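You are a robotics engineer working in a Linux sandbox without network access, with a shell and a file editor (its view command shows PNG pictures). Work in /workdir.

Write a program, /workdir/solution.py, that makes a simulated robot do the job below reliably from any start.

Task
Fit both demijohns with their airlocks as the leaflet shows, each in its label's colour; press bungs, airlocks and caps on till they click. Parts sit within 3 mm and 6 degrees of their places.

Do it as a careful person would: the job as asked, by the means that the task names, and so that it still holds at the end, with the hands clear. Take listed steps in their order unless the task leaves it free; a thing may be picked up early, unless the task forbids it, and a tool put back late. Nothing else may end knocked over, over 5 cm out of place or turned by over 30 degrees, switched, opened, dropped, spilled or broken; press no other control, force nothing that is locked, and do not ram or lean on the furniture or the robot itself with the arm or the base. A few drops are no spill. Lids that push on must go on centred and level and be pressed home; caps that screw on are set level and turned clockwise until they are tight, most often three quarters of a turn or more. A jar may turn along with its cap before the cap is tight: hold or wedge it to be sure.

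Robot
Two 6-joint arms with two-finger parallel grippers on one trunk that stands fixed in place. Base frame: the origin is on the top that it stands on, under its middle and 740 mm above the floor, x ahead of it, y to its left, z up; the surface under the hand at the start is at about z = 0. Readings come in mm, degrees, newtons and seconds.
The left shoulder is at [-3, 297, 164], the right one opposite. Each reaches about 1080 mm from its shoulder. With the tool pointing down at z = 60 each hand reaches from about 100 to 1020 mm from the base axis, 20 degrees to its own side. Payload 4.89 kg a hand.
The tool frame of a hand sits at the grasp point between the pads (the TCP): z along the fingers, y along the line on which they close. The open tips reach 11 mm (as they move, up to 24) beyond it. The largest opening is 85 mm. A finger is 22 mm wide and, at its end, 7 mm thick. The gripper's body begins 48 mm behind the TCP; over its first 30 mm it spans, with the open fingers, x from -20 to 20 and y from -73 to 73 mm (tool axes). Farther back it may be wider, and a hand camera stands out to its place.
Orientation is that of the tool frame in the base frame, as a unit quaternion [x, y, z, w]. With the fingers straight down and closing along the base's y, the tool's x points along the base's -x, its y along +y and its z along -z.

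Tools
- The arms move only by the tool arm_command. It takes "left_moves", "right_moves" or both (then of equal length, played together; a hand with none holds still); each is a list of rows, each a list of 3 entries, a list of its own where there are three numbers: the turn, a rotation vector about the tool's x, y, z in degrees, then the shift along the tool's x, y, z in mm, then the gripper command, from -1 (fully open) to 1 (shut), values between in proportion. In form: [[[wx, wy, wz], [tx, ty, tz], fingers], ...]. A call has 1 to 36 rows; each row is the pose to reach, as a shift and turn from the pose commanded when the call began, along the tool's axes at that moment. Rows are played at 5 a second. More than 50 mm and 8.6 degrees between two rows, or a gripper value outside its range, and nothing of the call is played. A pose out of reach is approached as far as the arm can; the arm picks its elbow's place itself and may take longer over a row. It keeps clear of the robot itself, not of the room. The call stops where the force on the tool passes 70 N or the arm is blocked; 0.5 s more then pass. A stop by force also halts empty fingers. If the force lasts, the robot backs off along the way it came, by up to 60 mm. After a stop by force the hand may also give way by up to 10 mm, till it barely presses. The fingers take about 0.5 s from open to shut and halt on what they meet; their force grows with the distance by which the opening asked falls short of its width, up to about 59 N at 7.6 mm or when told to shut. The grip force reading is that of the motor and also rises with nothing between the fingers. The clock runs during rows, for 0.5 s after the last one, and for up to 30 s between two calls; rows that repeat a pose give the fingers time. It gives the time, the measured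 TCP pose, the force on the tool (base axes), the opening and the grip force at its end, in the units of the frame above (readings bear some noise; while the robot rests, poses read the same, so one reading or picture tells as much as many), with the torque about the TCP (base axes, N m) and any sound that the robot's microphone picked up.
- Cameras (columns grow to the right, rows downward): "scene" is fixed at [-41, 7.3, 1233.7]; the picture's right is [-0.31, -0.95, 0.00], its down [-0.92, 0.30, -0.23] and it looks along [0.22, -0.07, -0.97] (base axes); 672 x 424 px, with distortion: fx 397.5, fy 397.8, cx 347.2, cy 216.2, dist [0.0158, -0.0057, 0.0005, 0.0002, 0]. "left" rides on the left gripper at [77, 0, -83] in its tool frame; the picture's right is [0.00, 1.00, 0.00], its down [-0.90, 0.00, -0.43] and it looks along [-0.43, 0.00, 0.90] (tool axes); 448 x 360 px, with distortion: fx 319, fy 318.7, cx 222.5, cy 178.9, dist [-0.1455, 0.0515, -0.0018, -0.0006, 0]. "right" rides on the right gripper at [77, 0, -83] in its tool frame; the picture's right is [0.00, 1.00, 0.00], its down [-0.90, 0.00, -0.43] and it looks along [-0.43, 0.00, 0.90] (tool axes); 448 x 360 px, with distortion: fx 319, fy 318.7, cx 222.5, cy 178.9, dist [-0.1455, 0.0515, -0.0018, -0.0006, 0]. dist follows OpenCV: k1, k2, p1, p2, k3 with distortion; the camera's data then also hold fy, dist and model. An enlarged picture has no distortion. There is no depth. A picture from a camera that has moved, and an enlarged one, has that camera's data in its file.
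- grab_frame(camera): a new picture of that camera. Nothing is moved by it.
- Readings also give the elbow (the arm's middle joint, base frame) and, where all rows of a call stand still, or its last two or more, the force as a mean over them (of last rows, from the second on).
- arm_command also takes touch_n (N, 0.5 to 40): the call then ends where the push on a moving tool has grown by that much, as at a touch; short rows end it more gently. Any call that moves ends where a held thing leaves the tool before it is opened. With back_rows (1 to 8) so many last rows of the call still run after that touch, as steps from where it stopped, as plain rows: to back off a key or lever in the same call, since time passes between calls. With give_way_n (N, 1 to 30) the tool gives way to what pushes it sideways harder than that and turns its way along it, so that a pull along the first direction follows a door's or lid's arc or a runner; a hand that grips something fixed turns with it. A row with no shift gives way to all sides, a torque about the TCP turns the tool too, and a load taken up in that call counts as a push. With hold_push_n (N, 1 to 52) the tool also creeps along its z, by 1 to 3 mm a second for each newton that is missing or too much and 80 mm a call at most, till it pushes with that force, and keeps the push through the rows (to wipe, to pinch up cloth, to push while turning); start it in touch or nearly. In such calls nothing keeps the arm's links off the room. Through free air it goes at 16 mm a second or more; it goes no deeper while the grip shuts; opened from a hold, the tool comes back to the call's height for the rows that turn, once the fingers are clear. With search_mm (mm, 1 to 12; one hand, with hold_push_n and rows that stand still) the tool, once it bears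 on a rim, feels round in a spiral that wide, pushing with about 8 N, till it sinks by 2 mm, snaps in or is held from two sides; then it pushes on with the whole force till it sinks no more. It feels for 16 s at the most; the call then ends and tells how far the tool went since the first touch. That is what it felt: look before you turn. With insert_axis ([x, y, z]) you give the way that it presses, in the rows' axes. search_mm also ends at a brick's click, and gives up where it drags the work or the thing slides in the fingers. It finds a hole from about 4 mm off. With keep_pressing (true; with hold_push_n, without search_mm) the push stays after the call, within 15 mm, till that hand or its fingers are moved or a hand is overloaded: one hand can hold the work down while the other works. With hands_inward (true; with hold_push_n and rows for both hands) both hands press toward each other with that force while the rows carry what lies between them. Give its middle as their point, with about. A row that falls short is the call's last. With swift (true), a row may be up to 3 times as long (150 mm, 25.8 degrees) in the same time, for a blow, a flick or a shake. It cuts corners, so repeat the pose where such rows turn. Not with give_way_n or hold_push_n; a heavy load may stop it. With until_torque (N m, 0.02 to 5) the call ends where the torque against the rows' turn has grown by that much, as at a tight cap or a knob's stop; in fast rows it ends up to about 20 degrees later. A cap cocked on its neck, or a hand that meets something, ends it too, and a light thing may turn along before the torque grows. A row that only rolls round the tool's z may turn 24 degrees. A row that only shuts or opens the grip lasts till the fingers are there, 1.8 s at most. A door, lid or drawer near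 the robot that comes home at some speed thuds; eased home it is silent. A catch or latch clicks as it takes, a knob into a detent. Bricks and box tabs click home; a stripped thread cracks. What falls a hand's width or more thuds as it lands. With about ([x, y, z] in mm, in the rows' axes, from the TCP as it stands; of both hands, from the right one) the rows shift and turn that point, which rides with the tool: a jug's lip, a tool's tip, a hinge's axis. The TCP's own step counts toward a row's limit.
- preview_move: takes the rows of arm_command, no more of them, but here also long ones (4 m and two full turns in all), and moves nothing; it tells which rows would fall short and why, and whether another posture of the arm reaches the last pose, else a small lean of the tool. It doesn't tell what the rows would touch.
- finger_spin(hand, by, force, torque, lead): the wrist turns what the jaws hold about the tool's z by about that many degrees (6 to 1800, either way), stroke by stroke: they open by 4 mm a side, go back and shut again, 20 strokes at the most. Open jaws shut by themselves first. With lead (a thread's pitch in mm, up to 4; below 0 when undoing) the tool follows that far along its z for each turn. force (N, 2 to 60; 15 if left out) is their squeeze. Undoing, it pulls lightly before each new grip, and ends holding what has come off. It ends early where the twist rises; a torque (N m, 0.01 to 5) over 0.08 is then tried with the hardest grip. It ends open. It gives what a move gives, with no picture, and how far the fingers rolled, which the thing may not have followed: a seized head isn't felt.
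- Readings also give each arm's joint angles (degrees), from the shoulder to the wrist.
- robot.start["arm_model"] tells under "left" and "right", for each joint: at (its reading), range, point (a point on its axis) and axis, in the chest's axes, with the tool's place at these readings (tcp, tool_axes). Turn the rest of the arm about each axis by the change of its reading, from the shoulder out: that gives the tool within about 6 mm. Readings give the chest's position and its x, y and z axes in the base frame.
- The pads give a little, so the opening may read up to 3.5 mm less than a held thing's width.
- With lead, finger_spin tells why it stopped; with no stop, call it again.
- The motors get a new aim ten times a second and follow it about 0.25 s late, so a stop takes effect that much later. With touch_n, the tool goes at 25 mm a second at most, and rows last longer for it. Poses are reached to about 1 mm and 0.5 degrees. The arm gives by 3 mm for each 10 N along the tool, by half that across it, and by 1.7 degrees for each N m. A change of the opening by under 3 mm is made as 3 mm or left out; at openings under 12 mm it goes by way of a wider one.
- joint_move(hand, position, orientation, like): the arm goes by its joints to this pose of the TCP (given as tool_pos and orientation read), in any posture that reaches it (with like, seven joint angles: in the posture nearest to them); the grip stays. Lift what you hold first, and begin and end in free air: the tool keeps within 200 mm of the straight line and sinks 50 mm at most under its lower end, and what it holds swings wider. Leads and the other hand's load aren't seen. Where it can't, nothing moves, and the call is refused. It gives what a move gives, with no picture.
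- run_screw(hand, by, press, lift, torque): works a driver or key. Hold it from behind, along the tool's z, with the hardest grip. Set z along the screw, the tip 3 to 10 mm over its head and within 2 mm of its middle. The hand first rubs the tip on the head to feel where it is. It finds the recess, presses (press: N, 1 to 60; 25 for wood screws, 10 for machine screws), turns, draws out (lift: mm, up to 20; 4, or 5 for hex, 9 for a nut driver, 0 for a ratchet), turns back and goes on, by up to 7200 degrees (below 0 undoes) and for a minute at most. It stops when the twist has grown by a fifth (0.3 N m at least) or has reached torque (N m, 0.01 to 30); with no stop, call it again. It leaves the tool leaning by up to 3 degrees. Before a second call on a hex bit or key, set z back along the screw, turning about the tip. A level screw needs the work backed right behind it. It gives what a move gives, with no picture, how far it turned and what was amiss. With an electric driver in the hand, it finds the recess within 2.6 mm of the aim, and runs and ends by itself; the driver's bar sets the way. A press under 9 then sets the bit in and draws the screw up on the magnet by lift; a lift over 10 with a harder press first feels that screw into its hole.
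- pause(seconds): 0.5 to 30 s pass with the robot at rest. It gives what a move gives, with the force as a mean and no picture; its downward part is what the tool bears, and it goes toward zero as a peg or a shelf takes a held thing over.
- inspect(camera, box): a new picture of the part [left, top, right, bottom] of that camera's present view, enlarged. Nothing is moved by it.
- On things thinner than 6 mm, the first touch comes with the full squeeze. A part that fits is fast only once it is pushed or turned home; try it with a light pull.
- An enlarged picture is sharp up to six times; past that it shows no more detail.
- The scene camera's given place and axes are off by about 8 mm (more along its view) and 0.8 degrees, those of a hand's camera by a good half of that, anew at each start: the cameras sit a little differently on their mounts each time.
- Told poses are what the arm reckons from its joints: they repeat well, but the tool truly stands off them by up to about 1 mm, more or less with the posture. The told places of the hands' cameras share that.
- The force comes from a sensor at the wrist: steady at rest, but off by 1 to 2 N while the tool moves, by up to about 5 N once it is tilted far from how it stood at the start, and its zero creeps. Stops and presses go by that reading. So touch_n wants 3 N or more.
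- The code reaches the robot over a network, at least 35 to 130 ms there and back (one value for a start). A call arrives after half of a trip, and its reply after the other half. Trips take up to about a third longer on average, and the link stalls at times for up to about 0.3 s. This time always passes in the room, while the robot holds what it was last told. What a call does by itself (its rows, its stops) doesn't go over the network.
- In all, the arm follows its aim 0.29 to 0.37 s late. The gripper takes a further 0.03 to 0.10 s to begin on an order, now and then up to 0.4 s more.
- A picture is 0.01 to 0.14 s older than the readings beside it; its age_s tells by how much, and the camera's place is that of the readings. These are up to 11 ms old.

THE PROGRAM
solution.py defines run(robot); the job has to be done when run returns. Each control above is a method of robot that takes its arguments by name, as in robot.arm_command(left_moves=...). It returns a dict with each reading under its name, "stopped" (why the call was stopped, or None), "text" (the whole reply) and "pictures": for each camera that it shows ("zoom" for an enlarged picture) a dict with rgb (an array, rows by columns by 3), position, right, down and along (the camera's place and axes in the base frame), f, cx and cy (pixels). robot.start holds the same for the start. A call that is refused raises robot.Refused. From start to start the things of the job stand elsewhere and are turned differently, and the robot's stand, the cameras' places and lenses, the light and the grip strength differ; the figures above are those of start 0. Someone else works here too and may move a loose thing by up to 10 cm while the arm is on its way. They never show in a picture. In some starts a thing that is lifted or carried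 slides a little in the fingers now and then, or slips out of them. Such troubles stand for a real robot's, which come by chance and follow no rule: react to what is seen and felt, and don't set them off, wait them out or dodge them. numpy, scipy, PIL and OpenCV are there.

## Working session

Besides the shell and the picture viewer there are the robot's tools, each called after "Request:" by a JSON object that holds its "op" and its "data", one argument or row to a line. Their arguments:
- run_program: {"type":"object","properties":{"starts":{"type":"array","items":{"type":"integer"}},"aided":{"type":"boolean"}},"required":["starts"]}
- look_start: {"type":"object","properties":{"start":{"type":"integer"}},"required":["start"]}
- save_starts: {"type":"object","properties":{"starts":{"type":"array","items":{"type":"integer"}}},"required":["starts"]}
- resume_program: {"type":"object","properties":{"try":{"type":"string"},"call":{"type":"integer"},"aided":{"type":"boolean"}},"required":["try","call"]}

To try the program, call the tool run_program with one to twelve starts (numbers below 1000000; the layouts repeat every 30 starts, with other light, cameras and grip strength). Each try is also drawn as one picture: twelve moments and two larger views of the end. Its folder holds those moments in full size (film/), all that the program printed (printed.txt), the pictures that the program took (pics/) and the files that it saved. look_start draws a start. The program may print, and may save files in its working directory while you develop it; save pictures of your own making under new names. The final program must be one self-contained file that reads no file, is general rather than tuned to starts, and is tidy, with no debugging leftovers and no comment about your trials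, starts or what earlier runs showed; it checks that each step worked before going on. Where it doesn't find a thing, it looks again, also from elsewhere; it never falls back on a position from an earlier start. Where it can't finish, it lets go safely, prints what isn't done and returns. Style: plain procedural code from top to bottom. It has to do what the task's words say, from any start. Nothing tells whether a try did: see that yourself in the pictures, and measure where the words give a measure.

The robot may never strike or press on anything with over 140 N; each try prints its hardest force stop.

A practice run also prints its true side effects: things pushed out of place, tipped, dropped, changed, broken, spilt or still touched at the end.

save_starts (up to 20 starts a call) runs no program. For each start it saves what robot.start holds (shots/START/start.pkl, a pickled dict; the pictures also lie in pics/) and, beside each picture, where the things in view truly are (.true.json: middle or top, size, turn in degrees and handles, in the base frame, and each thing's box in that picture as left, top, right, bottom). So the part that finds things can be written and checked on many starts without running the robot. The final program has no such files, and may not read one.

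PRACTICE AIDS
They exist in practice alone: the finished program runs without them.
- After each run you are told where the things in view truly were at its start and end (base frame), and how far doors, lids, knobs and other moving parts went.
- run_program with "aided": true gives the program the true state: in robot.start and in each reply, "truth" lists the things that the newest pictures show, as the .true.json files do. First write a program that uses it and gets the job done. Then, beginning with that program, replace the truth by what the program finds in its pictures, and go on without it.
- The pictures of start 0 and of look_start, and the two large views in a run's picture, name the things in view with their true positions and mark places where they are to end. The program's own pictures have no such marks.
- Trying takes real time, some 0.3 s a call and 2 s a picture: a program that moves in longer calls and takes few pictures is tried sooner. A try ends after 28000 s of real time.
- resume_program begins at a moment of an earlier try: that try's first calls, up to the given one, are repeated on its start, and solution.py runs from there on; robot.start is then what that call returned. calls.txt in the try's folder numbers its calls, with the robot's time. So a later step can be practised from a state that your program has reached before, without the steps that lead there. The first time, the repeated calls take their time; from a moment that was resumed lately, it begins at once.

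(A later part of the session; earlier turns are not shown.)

Request:
{"op": "run_program", "data": {
  "starts": [4,8,10,12,13,14,15,16,17,18,19,20],
  "aided": true
}}

```text
start 4: the program ran to its end; ended at 791 s after 352 calls; force stops 0; side effects: none; picture: runs/026_start4/film.png
truly, at the start (base frame, mm): bubble cup middle [186.0, 213.0, 18.0], turned 138.0 degrees; bubble cup middle [453.0, 261.0, 18.0], turned -94.0 degrees; red bung middle [409.0, 430.0, 15.0], turned 78.0 degrees; red airlock middle [449.0, -174.0, 18.0], turned -19.0 degrees; red airlock cap middle [318.0, -323.0, 6.0], turned -140.0 degrees; green bung middle [272.0, 393.0, 15.0], turned -16.0 degrees; airlock leaflet middle [586.0, 306.0, 133.0], turned -91.0 degrees; airlock block middle [310.0, -230.0, 14.0], turned -90.0 degrees; bung block middle [310.0, 290.0, 10.0], turned -90.0 degrees
truly, at the end (base frame, mm): bubble cup middle [320.0, 114.0, 241.0], turned -165.0 degrees; bubble cup middle [320.0, -55.0, 241.0], turned -158.0 degrees; red bung middle [320.0, 115.0, 197.0], turned 30.0 degrees; red airlock middle [320.0, 115.0, 229.0], turned -117.0 degrees; red airlock cap middle [320.0, 115.0, 266.0], turned -108.0 degrees; green bung middle [320.0, -55.0, 197.0], turned -30.0 degrees; green airlock middle [320.0, -55.0, 229.0], turned -125.0 degrees; green airlock cap middle [320.0, -55.0, 266.0], turned 19.0 degrees; airlock leaflet middle [586.0, 306.0, 133.0], turned -91.0 degrees
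Both demijohns are fitted.
calls 352 pics 119 cpu 52 clock 790.9

start 8: the program ran to its end; ended at 711 s after 306 calls; force stops 0; side effects: none; picture: runs/026_start8/film.png
truly, at the start (base frame, mm): bubble cup middle [271.0, 298.0, 18.0], turned 88.0 degrees; bubble cup middle [400.0, 261.0, 18.0], turned 97.0 degrees; red bung middle [115.0, 281.0, 15.0], turned -54.0 degrees; red airlock middle [156.0, -237.0, 18.0], turned -83.0 degrees; red airlock cap middle [443.0, -401.0, 6.0], turned 128.0 degrees; green bung middle [192.0, -108.0, 15.0], turned 83.0 degrees; green airlock middle [280.0, -261.0, 18.0], turned -174.0 degrees; green airlock cap middle [221.0, -451.0, 6.0], turned 34.0 degrees; airlock leaflet middle [578.0, 214.0, 133.0], turned -86.0 degrees; bung block middle [310.0, 190.0, 10.0], turned -90.0 degrees
truly, at the end (base frame, mm): bubble cup middle [320.0, -155.0, 241.0], turned 151.0 degrees; bubble cup middle [320.0, 15.0, 241.0], turned 65.0 degrees; red bung middle [320.0, 15.0, 197.0], turned 155.0 degrees; red airlock middle [320.0, 15.0, 229.0], turned -32.0 degrees; red airlock cap middle [320.0, 15.0, 266.0], turned -172.0 degrees; green bung middle [320.0, -155.0, 197.0], turned 90.0 degrees; green airlock middle [320.0, -155.0, 229.0], turned 157.0 degrees; green airlock cap middle [320.0, -155.0, 266.0], turned -15.0 degrees
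Both demijohns are fitted.
calls 306 pics 97 cpu 43 clock 711.0

start 10: the program ran to its end; ended at 586 s after 266 calls; force stops 0; side effects: none; picture: runs/026_start10/film.png
truly, at the start (base frame, mm): bubble cup middle [210.0, 110.0, 18.0], turned -74.0 degrees; bubble cup middle [167.0, 278.0, 18.0], turned -49.0 degrees; red bung middle [288.0, 313.0, 15.0], turned -63.0 degrees; red airlock cap middle [502.0, -120.0, 6.0], turned 60.0 degrees; green bung middle [466.0, 4.0, 15.0], turned -101.0 degrees; green airlock middle [199.0, -216.0, 18.0], turned 12.0 degrees; green airlock cap middle [438.0, -329.0, 6.0], turned -165.0 degrees; airlock leaflet middle [565.0, 365.0, 133.0], turned -102.0 degrees; airlock block middle [310.0, -330.0, 14.0], turned -90.0 degrees; bung block middle [310.0, 190.0, 10.0], turned -90.0 degrees
truly, at the end (base frame, mm): bubble cup middle [321.0, 15.0, 241.0], turned -59.0 degrees; bubble cup middle [321.0, -155.0, 241.0], turned 131.0 degrees; red bung middle [320.0, 15.0, 197.0], turned -116.0 degrees; red airlock middle [320.0, 15.0, 229.0], turned -112.0 degrees; red airlock cap middle [320.0, 15.0, 266.0], turned 62.0 degrees; green bung middle [320.0, -155.0, 197.0], turned -117.0 degrees; green airlock middle [320.0, -155.0, 229.0], turned 16.0 degrees; green airlock cap middle [320.0, -155.0, 266.0], turned -133.0 degrees; airlock leaflet middle [565.0, 365.0, 133.0], turned -102.0 degrees
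Both demijohns are fitted.
calls 266 pics 85 cpu 39 clock 585.9

start 12: the program ran to its end; ended at 986 s after 454 calls; force stops 0; side effects: sr green lid on the floor; picture: runs/026_start12/film.png
truly, at the start (base frame, mm): bubble cup middle [167.0, 150.0, 18.0], turned 2.0 degrees; bubble cup middle [140.0, 215.0, 18.0], turned -16.0 degrees; red bung middle [315.0, 450.0, 15.0], turned -178.0 degrees; red airlock middle [357.0, -411.0, 18.0], turned -20.0 degrees; red airlock cap middle [565.0, -293.0, 6.0], turned -153.0 degrees; green bung middle [227.0, 197.0, 16.0], turned 149.0 degrees; green airlock middle [97.0, -265.0, 18.0], turned -72.0 degrees; green airlock cap middle [446.0, -245.0, 6.0], turned 151.0 degrees; airlock leaflet middle [521.0, 356.0, 133.0], turned -83.0 degrees; airlock block middle [310.0, -230.0, 14.0], turned -90.0 degrees; bung block middle [310.0, 290.0, 10.0], turned -90.0 degrees
truly, at the end (base frame, mm): bubble cup middle [320.0, 116.0, 241.0], turned 14.0 degrees; bubble cup middle [324.0, -59.0, 273.0], turned 147.0 degrees; red bung middle [320.0, 115.0, 197.0], turned 120.0 degrees; red airlock middle [320.0, 115.0, 229.0], turned -120.0 degrees; red airlock cap middle [320.0, 115.0, 266.0], turned -149.0 degrees; green bung middle [320.0, -55.0, 197.0], turned 127.0 degrees; green airlock middle [320.0, -55.0, 229.0], turned 26.0 degrees; airlock leaflet middle [521.0, 356.0, 133.0], turned -83.0 degrees
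Not done: cap on the green demijohn
calls 454 pics 145 cpu 87 clock 985.6

start 13: the program ran to its end; ended at 553 s after 262 calls; force stops 0; side effects: none; picture: runs/026_start13/film.png
truly, at the start (base frame, mm): bubble cup middle [303.0, 438.0, 18.0], turned 157.0 degrees; bubble cup middle [145.0, 233.0, 18.0], turned -157.0 degrees; red bung middle [351.0, 372.0, 15.0], turned 106.0 degrees; red airlock middle [439.0, -102.0, 18.0], turned -102.0 degrees; red airlock cap middle [172.0, -353.0, 6.0], turned -173.0 degrees; green bung middle [203.0, 390.0, 15.0], turned 134.0 degrees; green airlock middle [371.0, -411.0, 18.0], turned 121.0 degrees; green airlock cap middle [194.0, -80.0, 6.0], turned 39.0 degrees; airlock leaflet middle [576.0, 296.0, 133.0], turned -83.0 degrees; bung block middle [310.0, 290.0, 10.0], turned -90.0 degrees; airlock block middle [310.0, -230.0, 14.0], turned -90.0 degrees
truly, at the end (base frame, mm): bubble cup middle [320.0, -55.0, 241.0], turned 178.0 degrees; bubble cup middle [320.0, 115.0, 241.0], turned 139.0 degrees; red bung middle [320.0, 115.0, 197.0], turned 55.0 degrees; red airlock middle [320.0, 115.0, 229.0], turned -121.0 degrees; red airlock cap middle [320.0, 115.0, 266.0], turned 96.0 degrees; green bung middle [320.0, -55.0, 197.0], turned -90.0 degrees; green airlock middle [320.0, -55.0, 229.0], turned -164.0 degrees; green airlock cap middle [320.0, -55.0, 266.0], turned 32.0 degrees
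Both demijohns are fitted.
calls 262 pics 80 cpu 33 clock 553.1

start 14: the program ran to its end; ended at 645 s after 300 calls; force stops 0; side effects: none; picture: runs/026_start14/film.png
truly, at the start (base frame, mm): bubble cup middle [299.0, 116.0, 18.0], turned 158.0 degrees; bubble cup middle [173.0, 2.0, 18.0], turned -63.0 degrees; red bung middle [189.0, 369.0, 15.0], turned -120.0 degrees; red airlock middle [224.0, -416.0, 18.0], turned -59.0 degrees; red airlock cap middle [164.0, -59.0, 6.0], turned -116.0 degrees; green bung middle [330.0, 290.0, 15.0], turned -50.0 degrees; green airlock middle [438.0, -158.0, 18.0], turned 121.0 degrees; green airlock cap middle [264.0, -537.0, 6.0], turned -39.0 degrees; airlock leaflet middle [574.0, 315.0, 133.0], turned -83.0 degrees; bung block middle [310.0, 190.0, 10.0], turned -90.0 degrees
truly, at the end (base frame, mm): bubble cup middle [321.0, 15.0, 241.0], turned 154.0 degrees; bubble cup middle [320.0, -155.0, 241.0], turned -112.0 degrees; red bung middle [320.0, 15.0, 197.0], turned 44.0 degrees; red airlock middle [320.0, 15.0, 229.0], turned -41.0 degrees; red airlock cap middle [320.0, 15.0, 266.0], turned -159.0 degrees; green bung middle [320.0, -155.0, 197.0], turned -110.0 degrees; green airlock middle [320.0, -155.0, 229.0], turned -89.0 degrees; green airlock cap middle [320.0, -155.0, 266.0], turned -22.0 degrees; airlock leaflet middle [574.0, 315.0, 133.0], turned -83.0 degrees
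Both demijohns are fitted.
calls 300 pics 92 cpu 35 clock 644.8

start 15: the program ran to its end; ended at 910 s after 375 calls; force stops 0; side effects: none; picture: runs/026_start15/film.png
truly, at the start (base frame, mm): bubble cup middle [422.0, 201.0, 18.0], turned -150.0 degrees; bubble cup middle [239.0, 316.0, 18.0], turned 27.0 degrees; red bung middle [390.0, -123.0, 15.0], turned -56.0 degrees; red airlock middle [197.0, -381.0, 18.0], turned 155.0 degrees; green bung middle [333.0, 350.0, 15.0], turned -18.0 degrees; green airlock middle [302.0, -216.0, 23.0], turned -39.0 degrees; green airlock cap middle [161.0, -123.0, 6.0], turned 109.0 degrees; airlock leaflet middle [595.0, 329.0, 133.0], turned -79.0 degrees; airlock block middle [290.0, -291.0, 14.0], turned -91.0 degrees
truly, at the end (base frame, mm): bubble cup middle [271.0, 65.0, 241.0], turned -152.0 degrees; bubble cup middle [239.0, 316.0, 18.0], turned 27.0 degrees; red bung middle [270.0, 65.0, 197.0], turned -26.0 degrees; red airlock middle [270.0, 65.0, 229.0], turned -42.0 degrees; red airlock cap middle [270.0, 65.0, 266.0], turned -91.0 degrees; green bung middle [270.0, -105.0, 197.0], turned -39.0 degrees; green airlock middle [747.0, -146.0, 18.0], turned -176.0 degrees; green airlock cap middle [161.0, -123.0, 6.0], turned 109.0 degrees; airlock leaflet middle [595.0, 329.0, 133.0], turned -79.0 degrees
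Not done: airlock on the green demijohn, cup on the green demijohn, cap on the green demijohn
calls 375 pics 141 cpu 120 clock 909.8

start 16: the program ran to its end; ended at 593 s after 254 calls; force stops 0; side effects: none; picture: runs/026_start16/film.png
truly, at the start (base frame, mm): bubble cup middle [331.0, 384.0, 18.0], turned -36.0 degrees; bubble cup middle [91.0, 250.0, 18.0], turned -36.0 degrees; red bung middle [329.0, 245.0, 15.0], turned -125.0 degrees; red airlock middle [300.0, -443.0, 18.0], turned 73.0 degrees; red airlock cap middle [420.0, -223.0, 6.0], turned -39.0 degrees; green airlock middle [126.0, -120.0, 21.0], turned -110.0 degrees; green airlock cap middle [222.0, -498.0, 6.0], turned -153.0 degrees; airlock leaflet middle [478.0, 249.0, 133.0], turned -92.0 degrees
truly, at the end (base frame, mm): bubble cup middle [220.0, -104.0, 241.0], turned -126.0 degrees; bubble cup middle [220.0, 65.0, 241.0], turned -127.0 degrees; red bung middle [220.0, 65.0, 197.0], turned -155.0 degrees; red airlock middle [220.0, 65.0, 229.0], turned -119.0 degrees; red airlock cap middle [220.0, 65.0, 266.0], turned -40.0 degrees; green bung middle [220.0, -105.0, 197.0], turned -94.0 degrees; green airlock middle [220.0, -105.0, 229.0], turned 171.0 degrees; green airlock cap middle [220.0, -105.0, 266.0], turned -170.0 degrees; airlock leaflet middle [478.0, 249.0, 133.0], turned -92.0 degrees
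Both demijohns are fitted.
calls 254 pics 78 cpu 31 clock 592.8

start 17: the program ran to its end; ended at 592 s after 255 calls; force stops 0; side effects: none; picture: runs/026_start17/film.png
truly, at the start (base frame, mm): bubble cup middle [397.0, -98.0, 18.0], turned 105.0 degrees; bubble cup middle [279.0, 210.0, 18.0], turned 177.0 degrees; red airlock middle [308.0, -596.0, 18.0], turned 104.0 degrees; red airlock cap middle [401.0, -240.0, 6.0], turned 81.0 degrees; green bung middle [90.0, 106.0, 15.0], turned -124.0 degrees; green airlock middle [468.0, -388.0, 18.0], turned -120.0 degrees; airlock leaflet middle [587.0, 219.0, 133.0], turned -104.0 degrees; airlock block middle [260.0, -380.0, 14.0], turned -90.0 degrees
truly, at the end (base frame, mm): bubble cup middle [270.0, -35.0, 241.0], turned 119.0 degrees; bubble cup middle [269.0, -205.0, 241.0], turned 165.0 degrees; red bung middle [270.0, -35.0, 197.0], turned 151.0 degrees; red airlock middle [270.0, -35.0, 229.0], turned -153.0 degrees; red airlock cap middle [270.0, -35.0, 266.0], turned 87.0 degrees; green bung middle [270.0, -205.0, 197.0], turned -120.0 degrees; green airlock middle [270.0, -205.0, 229.0], turned -67.0 degrees; green airlock cap middle [270.0, -205.0, 266.0], turned 158.0 degrees
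Both demijohns are fitted.
calls 255 pics 77 cpu 31 clock 591.7

start 18: the program ran to its end; ended at 566 s after 253 calls; force stops 0; side effects: none; picture: runs/026_start18/film.png
truly, at the start (base frame, mm): bubble cup middle [332.0, 425.0, 18.0], turned -29.0 degrees; bubble cup middle [429.0, 345.0, 18.0], turned 40.0 degrees; red airlock middle [214.0, 14.0, 18.0], turned 119.0 degrees; red airlock cap middle [436.0, -359.0, 6.0], turned 123.0 degrees; green bung middle [422.0, 190.0, 15.0], turned -100.0 degrees; green airlock cap middle [511.0, -472.0, 6.0], turned -153.0 degrees; airlock leaflet middle [578.0, 307.0, 133.0], turned -89.0 degrees; bung block middle [310.0, 190.0, 10.0], turned -90.0 degrees; airlock block middle [310.0, -330.0, 14.0], turned -90.0 degrees
truly, at the end (base frame, mm): bubble cup middle [319.0, -156.0, 241.0], turned -111.0 degrees; bubble cup middle [320.0, 16.0, 241.0], turned -20.0 degrees; red bung middle [320.0, 15.0, 197.0], turned 109.0 degrees; red airlock middle [320.0, 15.0, 229.0], turned -134.0 degrees; red airlock cap middle [320.0, 15.0, 266.0], turned 175.0 degrees; green bung middle [320.0, -155.0, 197.0], turned -148.0 degrees; green airlock middle [320.0, -155.0, 229.0], turned 180.0 degrees; green airlock cap middle [320.0, -155.0, 266.0], turned -107.0 degrees; airlock leaflet middle [578.0, 307.0, 133.0], turned -89.0 degrees
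Both demijohns are fitted.
calls 253 pics 75 cpu 30 clock 566.5

start 19: the program ran to its end; ended at 631 s after 274 calls; force stops 0; side effects: none; picture: runs/026_start19/film.png
truly, at the start (base frame, mm): bubble cup middle [180.0, 334.0, 18.0], turned 162.0 degrees; bubble cup middle [398.0, 401.0, 18.0], turned -148.0 degrees; red bung middle [214.0, 176.0, 15.0], turned -164.0 degrees; red airlock cap middle [317.0, -366.0, 6.0], turned 109.0 degrees; green bung middle [311.0, 415.0, 15.0], turned 123.0 degrees; green airlock cap middle [479.0, -213.0, 6.0], turned 118.0 degrees; airlock leaflet middle [581.0, 366.0, 133.0], turned -90.0 degrees; bung block middle [310.0, 290.0, 10.0], turned -90.0 degrees
truly, at the end (base frame, mm): bubble cup middle [320.0, 115.0, 241.0], turned -16.0 degrees; bubble cup middle [320.0, -55.0, 241.0], turned 143.0 degrees; red bung middle [320.0, 115.0, 197.0], turned -174.0 degrees; red airlock middle [320.0, 115.0, 229.0], turned -111.0 degrees; red airlock cap middle [320.0, 115.0, 266.0], turned 138.0 degrees; green bung middle [320.0, -55.0, 197.0], turned 49.0 degrees; green airlock middle [320.0, -55.0, 229.0], turned -55.0 degrees; green airlock cap middle [320.0, -55.0, 266.0], turned 118.0 degrees; airlock leaflet middle [581.0, 366.0, 133.0], turned -90.0 degrees
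Both demijohns are fitted.
calls 274 pics 84 cpu 34 clock 631.1

start 20: the program ran to its end; ended at 579 s after 262 calls; force stops 0; side effects: none; picture: runs/026_start20/film.png
truly, at the start (base frame, mm): bubble cup middle [121.0, 296.0, 18.0], turned 42.0 degrees; bubble cup middle [416.0, 240.0, 18.0], turned -1.0 degrees; red bung middle [139.0, 228.0, 15.0], turned 154.0 degrees; red airlock middle [91.0, -261.0, 18.0], turned 83.0 degrees; red airlock cap middle [366.0, 110.0, 6.0], turned 126.0 degrees; green bung middle [313.0, 513.0, 15.0], turned -126.0 degrees; green airlock middle [278.0, -357.0, 18.0], turned -35.0 degrees; green airlock cap middle [461.0, -52.0, 6.0], turned -58.0 degrees; airlock leaflet middle [573.0, 410.0, 133.0], turned -85.0 degrees
truly, at the end (base frame, mm): bubble cup middle [270.0, -4.0, 241.0], turned -115.0 degrees; bubble cup middle [270.0, 165.0, 241.0], turned 10.0 degrees; red bung middle [270.0, 165.0, 197.0], turned -166.0 degrees; red airlock middle [270.0, 165.0, 229.0], turned -119.0 degrees; red airlock cap middle [270.0, 165.0, 266.0], turned 101.0 degrees; green bung middle [270.0, -5.0, 197.0], turned 148.0 degrees; green airlock middle [270.0, -5.0, 229.0], turned -109.0 degrees; green airlock cap middle [270.0, -5.0, 266.0], turned -46.0 degrees; airlock leaflet middle [573.0, 410.0, 133.0], turned -85.0 degrees
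Both demijohns are fitted.
calls 262 pics 81 cpu 34 clock 579.4
```

```bash
cd /workdir && ls && wc -l src/*.py && cat src/p1_arm.py src/p2_room.py src/p3_move.py
```

```text
dev
kin0.py
mont.py
pics
runs
shots
solution.py
src
src_v1
start0
  146 src/p1_arm.py
  132 src/p2_room.py
  118 src/p3_move.py
  132 src/p4_camera.py
  211 src/p5_parts.py
  158 src/p6_bench.py
  266 src/p7_search.py
  193 src/p8_grasp.py
  337 src/p9_job.py
 1693 total
import itertools

import cv2
import numpy as np
from scipy import ndimage
from scipy.optimize import least_squares
from scipy.spatial.transform import Rotation

HANDS = ("left", "right")
UP = np.array([0.0, 0.0, 1.0])


# ---------------------------------------------------------------- poses

def unit(v):
    v = np.asarray(v, float)
    return v / np.maximum(np.linalg.norm(v, axis=-1, keepdims=True), 1e-9)


def turn(rotvec):
    return Rotation.from_rotvec(rotvec, degrees=True).as_matrix()


def turn_of(axes):
    return Rotation.from_matrix(axes).as_rotvec(degrees=True)


def angle_between(a, b):
    return np.degrees(np.arccos(np.clip(unit(a) @ unit(b), -1, 1)))


def make_pose(axes, place):
    pose = np.eye(4)
    pose[:3, :3], pose[:3, 3] = axes, place
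    return pose


def pose_along(place, axis):
    """A pose at place whose z is axis; its y is level where the axis isn't upright."""
    z = unit(axis)
    y = unit(np.cross(UP if abs(z[2]) < 0.95 else [-1.0, 0, 0], z))
    return make_pose(np.c_[np.cross(y, z), y, z], place)


def shifted(pose, by):
    return make_pose(pose[:3, :3], pose[:3, 3] + by)


def apply(pose, points):
    return np.asarray(points, float) @ pose[:3, :3].T + pose[:3, 3]


def between(a, b, share):
    swing = turn(turn_of(a[:3, :3].T @ b[:3, :3]) * share)
    return make_pose(a[:3, :3] @ swing, a[:3, 3] + share * (b[:3, 3] - a[:3, 3]))


def apart(a, b):
    """Distance in mm and angle in degrees between two poses."""
    return np.linalg.norm(a[:3, 3] - b[:3, 3]), np.linalg.norm(turn_of(a[:3, :3].T @ b[:3, :3]))


def ring(count):
    angles = np.arange(count) * 2 * np.pi / count
    return np.c_[np.cos(angles), np.sin(angles), 0 * angles]


# ---------------------------------------------------------------- the arms
# The figures are the right arm's; the left one is its mirror image.

ARM_FOOT = np.array([60.0, -420.0, 164.0])
UPPER_ARM, FOREARM, WRIST_SIDE, WRIST_LINK, WRIST_TO_TCP = 425.0, 392.0, 134.0, 100.0, 242.0
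TOOL_AT_ZERO = np.array([[-1.0, 0, 0], [0, 0, 1], [0, 1, 0]])
MIRROR = np.diag([1.0, -1, 1, 1])
JOINT_LOW = np.array([-165.0, -90, 15, -62, 14, -171])
JOINT_HIGH = np.array([165.0, 105, 161, 268, 165, 171])
PARKED = np.array([-35.0, -22, 92, 70, 90, 0])


def skeleton(hand, joints):
    """For rows of joint angles: the tool poses, and the links as (one end, other end, radius)."""
    q = np.radians(np.atleast_2d(joints))
    swing = Rotation.from_euler("z", q[:, :1]).as_matrix()
    out, side = swing[:, :, 0], swing[:, :, 1]
    pitch = q[:, 1] + q[:, 2] - q[:, 3]
    upper, fore, link = (np.sin(a)[:, None] * out + np.cos(a)[:, None] * UP
                         for a in (q[:, 1], q[:, 1] + q[:, 2], pitch + np.pi / 2))
    foot = np.tile(ARM_FOOT, (len(q), 1))
    elbow = foot + UPPER_ARM * upper
    wrist = elbow + FOREARM * fore
    centre = wrist + WRIST_SIDE * side + WRIST_LINK * link
    tools = np.tile(np.eye(4), (len(q), 1, 1))
    bend = Rotation.from_euler("YXY", np.c_[pitch, -q[:, 4], q[:, 5]]).as_matrix()
    tools[:, :3, :3] = swing @ bend @ TOOL_AT_ZERO
    tools[:, :3, 3] = centre + WRIST_TO_TCP * tools[:, :3, 2]
    links = {"foot": (foot - 164 * UP, foot + 8 * UP, 74),
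             "shoulder": (foot + 38 * side, foot + 158 * side, 62),
             "upper": (foot + 138 * side, elbow + 138 * side, 52),
             "elbow": (elbow + 20 * side, elbow + 150 * side, 60),
             "fore": (elbow + 7 * side, wrist + 7 * side, 42),
             "wrist": (wrist - 13 * side, wrist + 127 * side, 44),
             "link": (centre - 120 * link, centre, 42)}
    if hand == "left":
        tools = MIRROR @ tools @ MIRROR
        links = {name: (a * [1, -1, 1], b * [1, -1, 1], r) for name, (a, b, r) in links.items()}
    return tools, links


def joints_for(hand, poses):
    """Joint angles (elbow up, wrist unflipped) for rows of tool poses."""
    poses = np.asarray(poses).reshape(-1, 4, 4)
    if hand == "left":
        poses = MIRROR @ poses @ MIRROR
    centre = poses[:, :3, 3] - WRIST_TO_TCP * poses[:, :3, 2] - ARM_FOOT
    span = np.maximum(np.hypot(centre[:, 0], centre[:, 1]), WRIST_SIDE)
    swing = np.arctan2(centre[:, 1], centre[:, 0]) - np.arcsin(WRIST_SIDE / span)
    bend = Rotation.from_euler("z", -swing[:, None]).as_matrix() @ poses[:, :3, :3] @ TOOL_AT_ZERO.T
    pitch = np.arctan2(-bend[:, 0, 1], -bend[:, 2, 1])
    out = np.sqrt(span ** 2 - WRIST_SIDE ** 2) - WRIST_LINK * np.cos(pitch)
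    up = centre[:, 2] + WRIST_LINK * np.sin(pitch)
    fold = (out ** 2 + up ** 2 - UPPER_ARM ** 2 - FOREARM ** 2) / (2 * UPPER_ARM * FOREARM)
    elbow = np.arccos(np.clip(fold, -1, 1))
    lean = np.arctan2(out, up) - np.arctan2(FOREARM * np.sin(elbow), UPPER_ARM + FOREARM * np.cos(elbow))
    q = np.degrees(np.c_[swing, lean, elbow, lean + elbow - pitch, np.arccos(np.clip(bend[:, 1, 1], -1, 1)),
                         np.arctan2(-bend[:, 1, 0], bend[:, 1, 2])])
    q[span < WRIST_SIDE + 25, 2] = 180
    middle = (JOINT_LOW + JOINT_HIGH) / 2
    return (q - middle + 180) % 360 + middle - 180


def tip_reach(opening):
    """How far the fingertips stand beyond the TCP at this opening."""
    return np.sqrt(57.5 ** 2 - (opening / 2 - 5.5) ** 2) - 33


def hand_balls(opening):
    """The hand as balls (x, y, z, radius with its margin) in the tool frame."""
    tip, y = tip_reach(opening), opening / 2
    finger = [(x, y + 3.5, tip - back, 4.7) for x in (-7.5, 0, 7.5) for back in (3.5, 13, 23, 33)]
    finger += [(0, y + 8, tip - back, 8) for back in (14, 26, 38)]
    finger += [(x, y + 19, tip - 46, 14) for x in (-6, 6)]
    finger += [(x, y / 2 + 10, tip / 2 - 58, 12) for x in (-9, 9)]
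    finger += [(0, y / 2 + 39, tip - 66, 19), (0, 56, -80, 21), (0, 17, -68, 24)]
    body = [(0, 0, z, 44) for z in (-112, -140, -170, -205, -242, -268)]
    body += [(85, 0, -100, 25), (55, 0, -114, 14), (-44, 0, -102, 28)]
    return np.array(finger + [(x, -y, z, r) for x, y, z, r in finger] + body, float)


# ---------------------------------------------------------------- keeping clear

def box(pose, half):
    return {"pose": pose, "half": np.array(half, float)}


def drum(pose, radius, low, high):
    middle = make_pose(pose[:3, :3], apply(pose, [0, 0, (low + high) / 2]))
    return {"pose": middle, "half": np.array([radius, (high - low) / 2])}


def solid_distance(solid, points):
    local = (points - solid["pose"][:3, 3]) @ solid["pose"][:3, :3]
    if len(solid["half"]) == 2:
        local = np.stack([np.hypot(local[..., 0], local[..., 1]), local[..., 2]], -1)
    over = np.abs(local) - solid["half"]
    return np.sqrt((np.maximum(over, 0) ** 2).sum(-1)) + np.minimum(over.max(-1), 0)


def rod_distance(a, b, points):
    along, offset = (b - a)[:, None], points - a[:, None]
    share = np.clip((offset * along).sum(-1) / (along * along).sum(-1), 0, 1)
    return np.sqrt(((offset - share[..., None] * along) ** 2).sum(-1))


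MAST = [drum(np.eye(4), 46, 0, 100), box(make_pose(np.eye(3), [-20, 0, 105]), [98, 27, 20]),
        drum(pose_along([-5, 0, 100], [-140, 0, 660]), 30, 0, 720),
        box(make_pose(np.eye(3), [-110, 0, 1050]), [130, 90, 260])]
WALLS = [box(make_pose(np.eye(3), [1280, 0, 0]), [500, 2000, 2000]),
         box(make_pose(np.eye(3), [1130, 1000, 1170]), [500, 1250, 500]),
         box(make_pose(np.eye(3), [0, -1290, 0]), [2000, 500, 2000])]


def clearance(hand, joints, solids, other, opening, load, floor):
    """For rows of joint angles: the room left to the things around, and to the robot's own limits."""
    joints = np.atleast_2d(joints)
    own = 2 * np.minimum(joints - JOINT_LOW, JOINT_HIGH - joints).min(1)
    room = np.full(len(joints), -1.0)
    valid = own > -8
    if not valid.any():
        return room, own
    tools, links = skeleton(hand, joints[valid])
    balls = hand_balls(opening) if load is None else np.vstack([hand_balls(opening), load])
    points = balls[:, :3] @ tools[:, :3, :3].transpose(0, 2, 1) + tools[:, None, :3, 3]
    radii = balls[:, 3]
    near_self = [(rod_distance(*links["fore"][:2], points) - radii).min(1) - links["fore"][2] - 4]
    for name, count in (("link", 3), ("wrist", 3), ("fore", 8), ("elbow", 3), ("upper", 8)):
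        if name == "wrist":
            for a, b, radius in (links["foot"], links["shoulder"], links["upper"]):
                near_self.append((rod_distance(a, b, points) - radii).min(1) - radius - 29)
        a, b, radius = links[name]
        points = np.hstack([points, a[:, None] + np.linspace(0, 1, count)[:, None] * (b - a)[:, None]])
        radii = np.r_[radii, np.full(count, radius + 2.0)]
    for a, b, radius in other:
        near_self.append((rod_distance(a, b, points) - radii).min(1) - radius - 30)
    own[valid] = np.minimum(own[valid], np.min(near_self, 0))
    gaps = np.minimum(points[..., 2] - radii - floor, 60)
    flat, flat_gaps, flat_radii = points.reshape(-1, 3), gaps.reshape(-1), np.tile(radii, len(points))
    for solid in solids + MAST + WALLS:
        top = solid["pose"][2, 3] + np.linalg.norm(solid["half"])
        low = np.flatnonzero(flat[:, 2] - flat_radii < top + 40)
        flat_gaps[low] = np.minimum(flat_gaps[low], solid_distance(solid, flat[low]) - flat_radii[low])
    room[valid] = gaps.min(1)
    return room, own


def arm_rods(hand, joints):
    """A resting arm as rods that the other arm keeps clear of."""
    tools, links = skeleton(hand, joints)
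    parts = [([0, 0, -260], [0, 0, -100], 44), ([0, -55, -70], [0, 55, -70], 22),
             ([0, -48, -5], [0, 48, -5], 22), ([0, 0, -110], [85, 0, -100], 22)]
    return list(links.values()) + [(apply(tools[0], [a]), apply(tools[0], [b]), r) for a, b, r in parts]


def joint_line(a, b, step=2.0):
    count = int(np.abs((b - a) * [2, 2, 1.5, 1, 1, 0.6]).max() / step) + 2
    return np.linspace(a, b, count)


def joint_cost(a, b):
    return np.linalg.norm((a - b) * [1.5, 1.5, 1.2, 0.8, 0.8, 0.5], axis=-1)


def find_way(hand, start, goal, check, carrying, own_margin):
    """Corner points in joint space from start to goal, or None; check gives the clearance of joint rows."""
    ends = np.array([start, goal])
    end_room, end_own = check(ends)
    end_tools = skeleton(hand, ends)[0]
    if end_own[1] < -4:
        return None

    def free(rows):
        room, own = check(rows)
        tools = skeleton(hand, rows)[0]
        need_room, need_own = 22.0, own_margin
        for k in (0, 1):
            away = np.linalg.norm(tools[:, :3, 3] - end_tools[k, :3, 3], axis=1) + joint_cost(rows, ends[k])
            need_room = np.minimum(need_room, end_room[k] - 1 + 0.12 * away)
            need_own = np.minimum(need_own, end_own[k] - 1.5 + 0.04 * away)
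        x, y, z = tools[:, :3, 3].T
        bounds = (x > -20) & (x < 680) & (np.abs(y) < 640) & (z < 480) if carrying else (x > -60) & (z < 800)
        return (room >= need_room) & (own >= need_own) & bounds

    def joined(a, b):
        line = joint_line(a, b)
        return free(line[3::6] if len(line) > 12 else line).all() and free(line).all()

    if joined(start, goal):
        return [start, goal]
    rng = np.random.default_rng(0)
    from_start, from_goal, tried = [], [], set()
    for spread in (10, 18, 28, 40, 55):
        vias = start + rng.uniform(0, 1, (70, 1)) * (goal - start) + rng.normal(0, spread, (70, 6))
        raised = [shifted(tool, [rng.normal(spread, spread), rng.normal(0, spread), rng.uniform(30, 300)])
                  for tool in end_tools for _ in range(15)]
        vias = np.vstack([vias, joints_for(hand, raised)])
        vias = vias[free(vias)]
        for via in vias[np.argsort(joint_cost(vias, start) + joint_cost(vias, goal))][:30]:
            first, second = joined(start, via), joined(via, goal)
            if first and second:
                return [start, via, goal]
            from_start += [via] * bool(first)
            from_goal += [via] * bool(second)
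        pairs = sorted((joint_cost(start, a) + joint_cost(a, b) + joint_cost(b, goal), i, j)
                       for i, a in enumerate(from_start) for j, b in enumerate(from_goal) if (i, j) not in tried)
        for _, i, j in pairs[:40]:
            tried.add((i, j))
            if joined(from_start[i], from_goal[j]):
                return [start, from_start[i], from_goal[j], goal]
    return None


# ---------------------------------------------------------------- moving

ABOVE_PARTS = 40.0


def call(job, name, **arguments):
    reply = getattr(job["robot"], name)(**arguments)
    if "left_tool_pos" in reply:
        job["reading"] = reply
    heard = " ".join(line for line in reply["text"].splitlines() if line.startswith("heard"))
    job["clicked"] |= "snap" in heard or "click" in heard
    return reply


def tool_pose(job, hand):
    reading = job["reading"]
    return make_pose(Rotation.from_quat(reading[hand + "_orientation"]).as_matrix(), reading[hand + "_tool_pos"])


def joints_now(job, hand):
    return np.delete(np.array(job["reading"][hand + "_joint angles"], float), 2)


def other_hand(hand):
    return HANDS[hand == "left"]


def rows_for(job, hand, poses):
    back = np.linalg.inv(tool_pose(job, hand))
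    fingers = float(np.clip(1 - job["opening"][hand] / 42.5, -1, 1))
    return [[turn_of((back @ pose)[:3, :3]).tolist(), (back @ pose)[:3, 3].tolist(), fingers] for pose in poses]


def play(job, hand, poses, **options):
    """Moves the hand through poses; False if a call was cut short."""
    calls = -(-len(poses) // 36)
    for chunk in np.array_split(np.array(poses), calls):
        if call(job, "arm_command", **{hand + "_moves": rows_for(job, hand, chunk)}, **options)["stopped"]:
            return False
    return True


def lost_hold(job):
    """Whether the last call was cut short because the hand came away from a thing that it touched."""
    return "left the tool" in (job["reading"].get("stopped") or "")


def straight(start, goal, step):
    distance, angle = apart(start, goal)
    count = int(max(distance / step, angle / 6)) + 1
    return [between(start, goal, (k + 1) / count) for k in range(count)]


def glide(job, hand, goal, step=25, **options):
    """A straight move; True if the hand got there."""
    done = play(job, hand, straight(tool_pose(job, hand), goal, step) + [goal], **options)
    distance, angle = apart(tool_pose(job, hand), goal)
    return done and distance < 4 and angle < 2


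def set_fingers(job, hand, opening):
    job["opening"][hand] = opening
    play(job, hand, [tool_pose(job, hand)] * 3)
    return job["reading"][hand + "_grip_width"]


def way_poses(hand, way):
    """Tool poses along a way, spaced to fit the rows and easing in and out of its corners."""
    poses = []
    for a, b in zip(way, way[1:]):
        line = joint_line(a, b, 0.5)
        tools = skeleton(hand, line)[0]
        steps = [max(d / 42, t / 7.4, np.abs(line[1] - line[0]).max() / 10)
                 for d, t in map(apart, tools, tools[1:])]
        length = np.r_[0, np.cumsum(steps)]
        marks = np.linspace(0, length[-1], int(length[-1]) + 2)
        marks = np.r_[marks[1] / 3, marks[1:-1], length[-1] - marks[1] / 3, length[-1]]
        shares = np.interp(marks, length, np.linspace(0, 1, len(line)))
        poses += list(skeleton(hand, a + shares[:, None] * (b - a))[0])
    return poses + poses[-1:]


def checker(job, hand, opening, load=None, other_joints=None, floor=ABOVE_PARTS):
    """The clearance of joint rows of one arm, as a function, for the room as it is known now."""
    other = other_hand(hand)
    rods = arm_rods(other, joints_now(job, other) if other_joints is None else other_joints)
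    solids = known_solids(job)
    return lambda joints: clearance(hand, joints, solids, rods, opening, load, floor)


def stands_at(job, hand, joints):
    distance, angle = apart(tool_pose(job, hand), skeleton(hand, joints)[0][0])
    return distance < 5 and angle < 2


def travel(job, hand, goal, load=None):
    """Takes the arm to these joint angles by a clear way; True if it got there."""
    for own_margin in (3, 12, 24):
        if stands_at(job, hand, goal):
            break
        opening = max(job["opening"][hand], job["reading"][hand + "_grip_width"])
        start = joints_for(hand, tool_pose(job, hand))[0]
        way = find_way(hand, start, goal, checker(job, hand, opening, load), load is not None, own_margin)
        if way is None:
            break
        if not play(job, hand, way_poses(hand, way)) and (load is not None or not lost_hold(job)):
            break
    return stands_at(job, hand, goal)


def reach(job, hand, goal, other_joints=PARKED):
    """Takes the other arm out of the way, to other_joints, and this one to goal."""
    if not travel(job, other_hand(hand), other_joints):
        if not (travel(job, hand, PARKED) and travel(job, other_hand(hand), other_joints)):
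            return False
    return travel(job, hand, goal)
```

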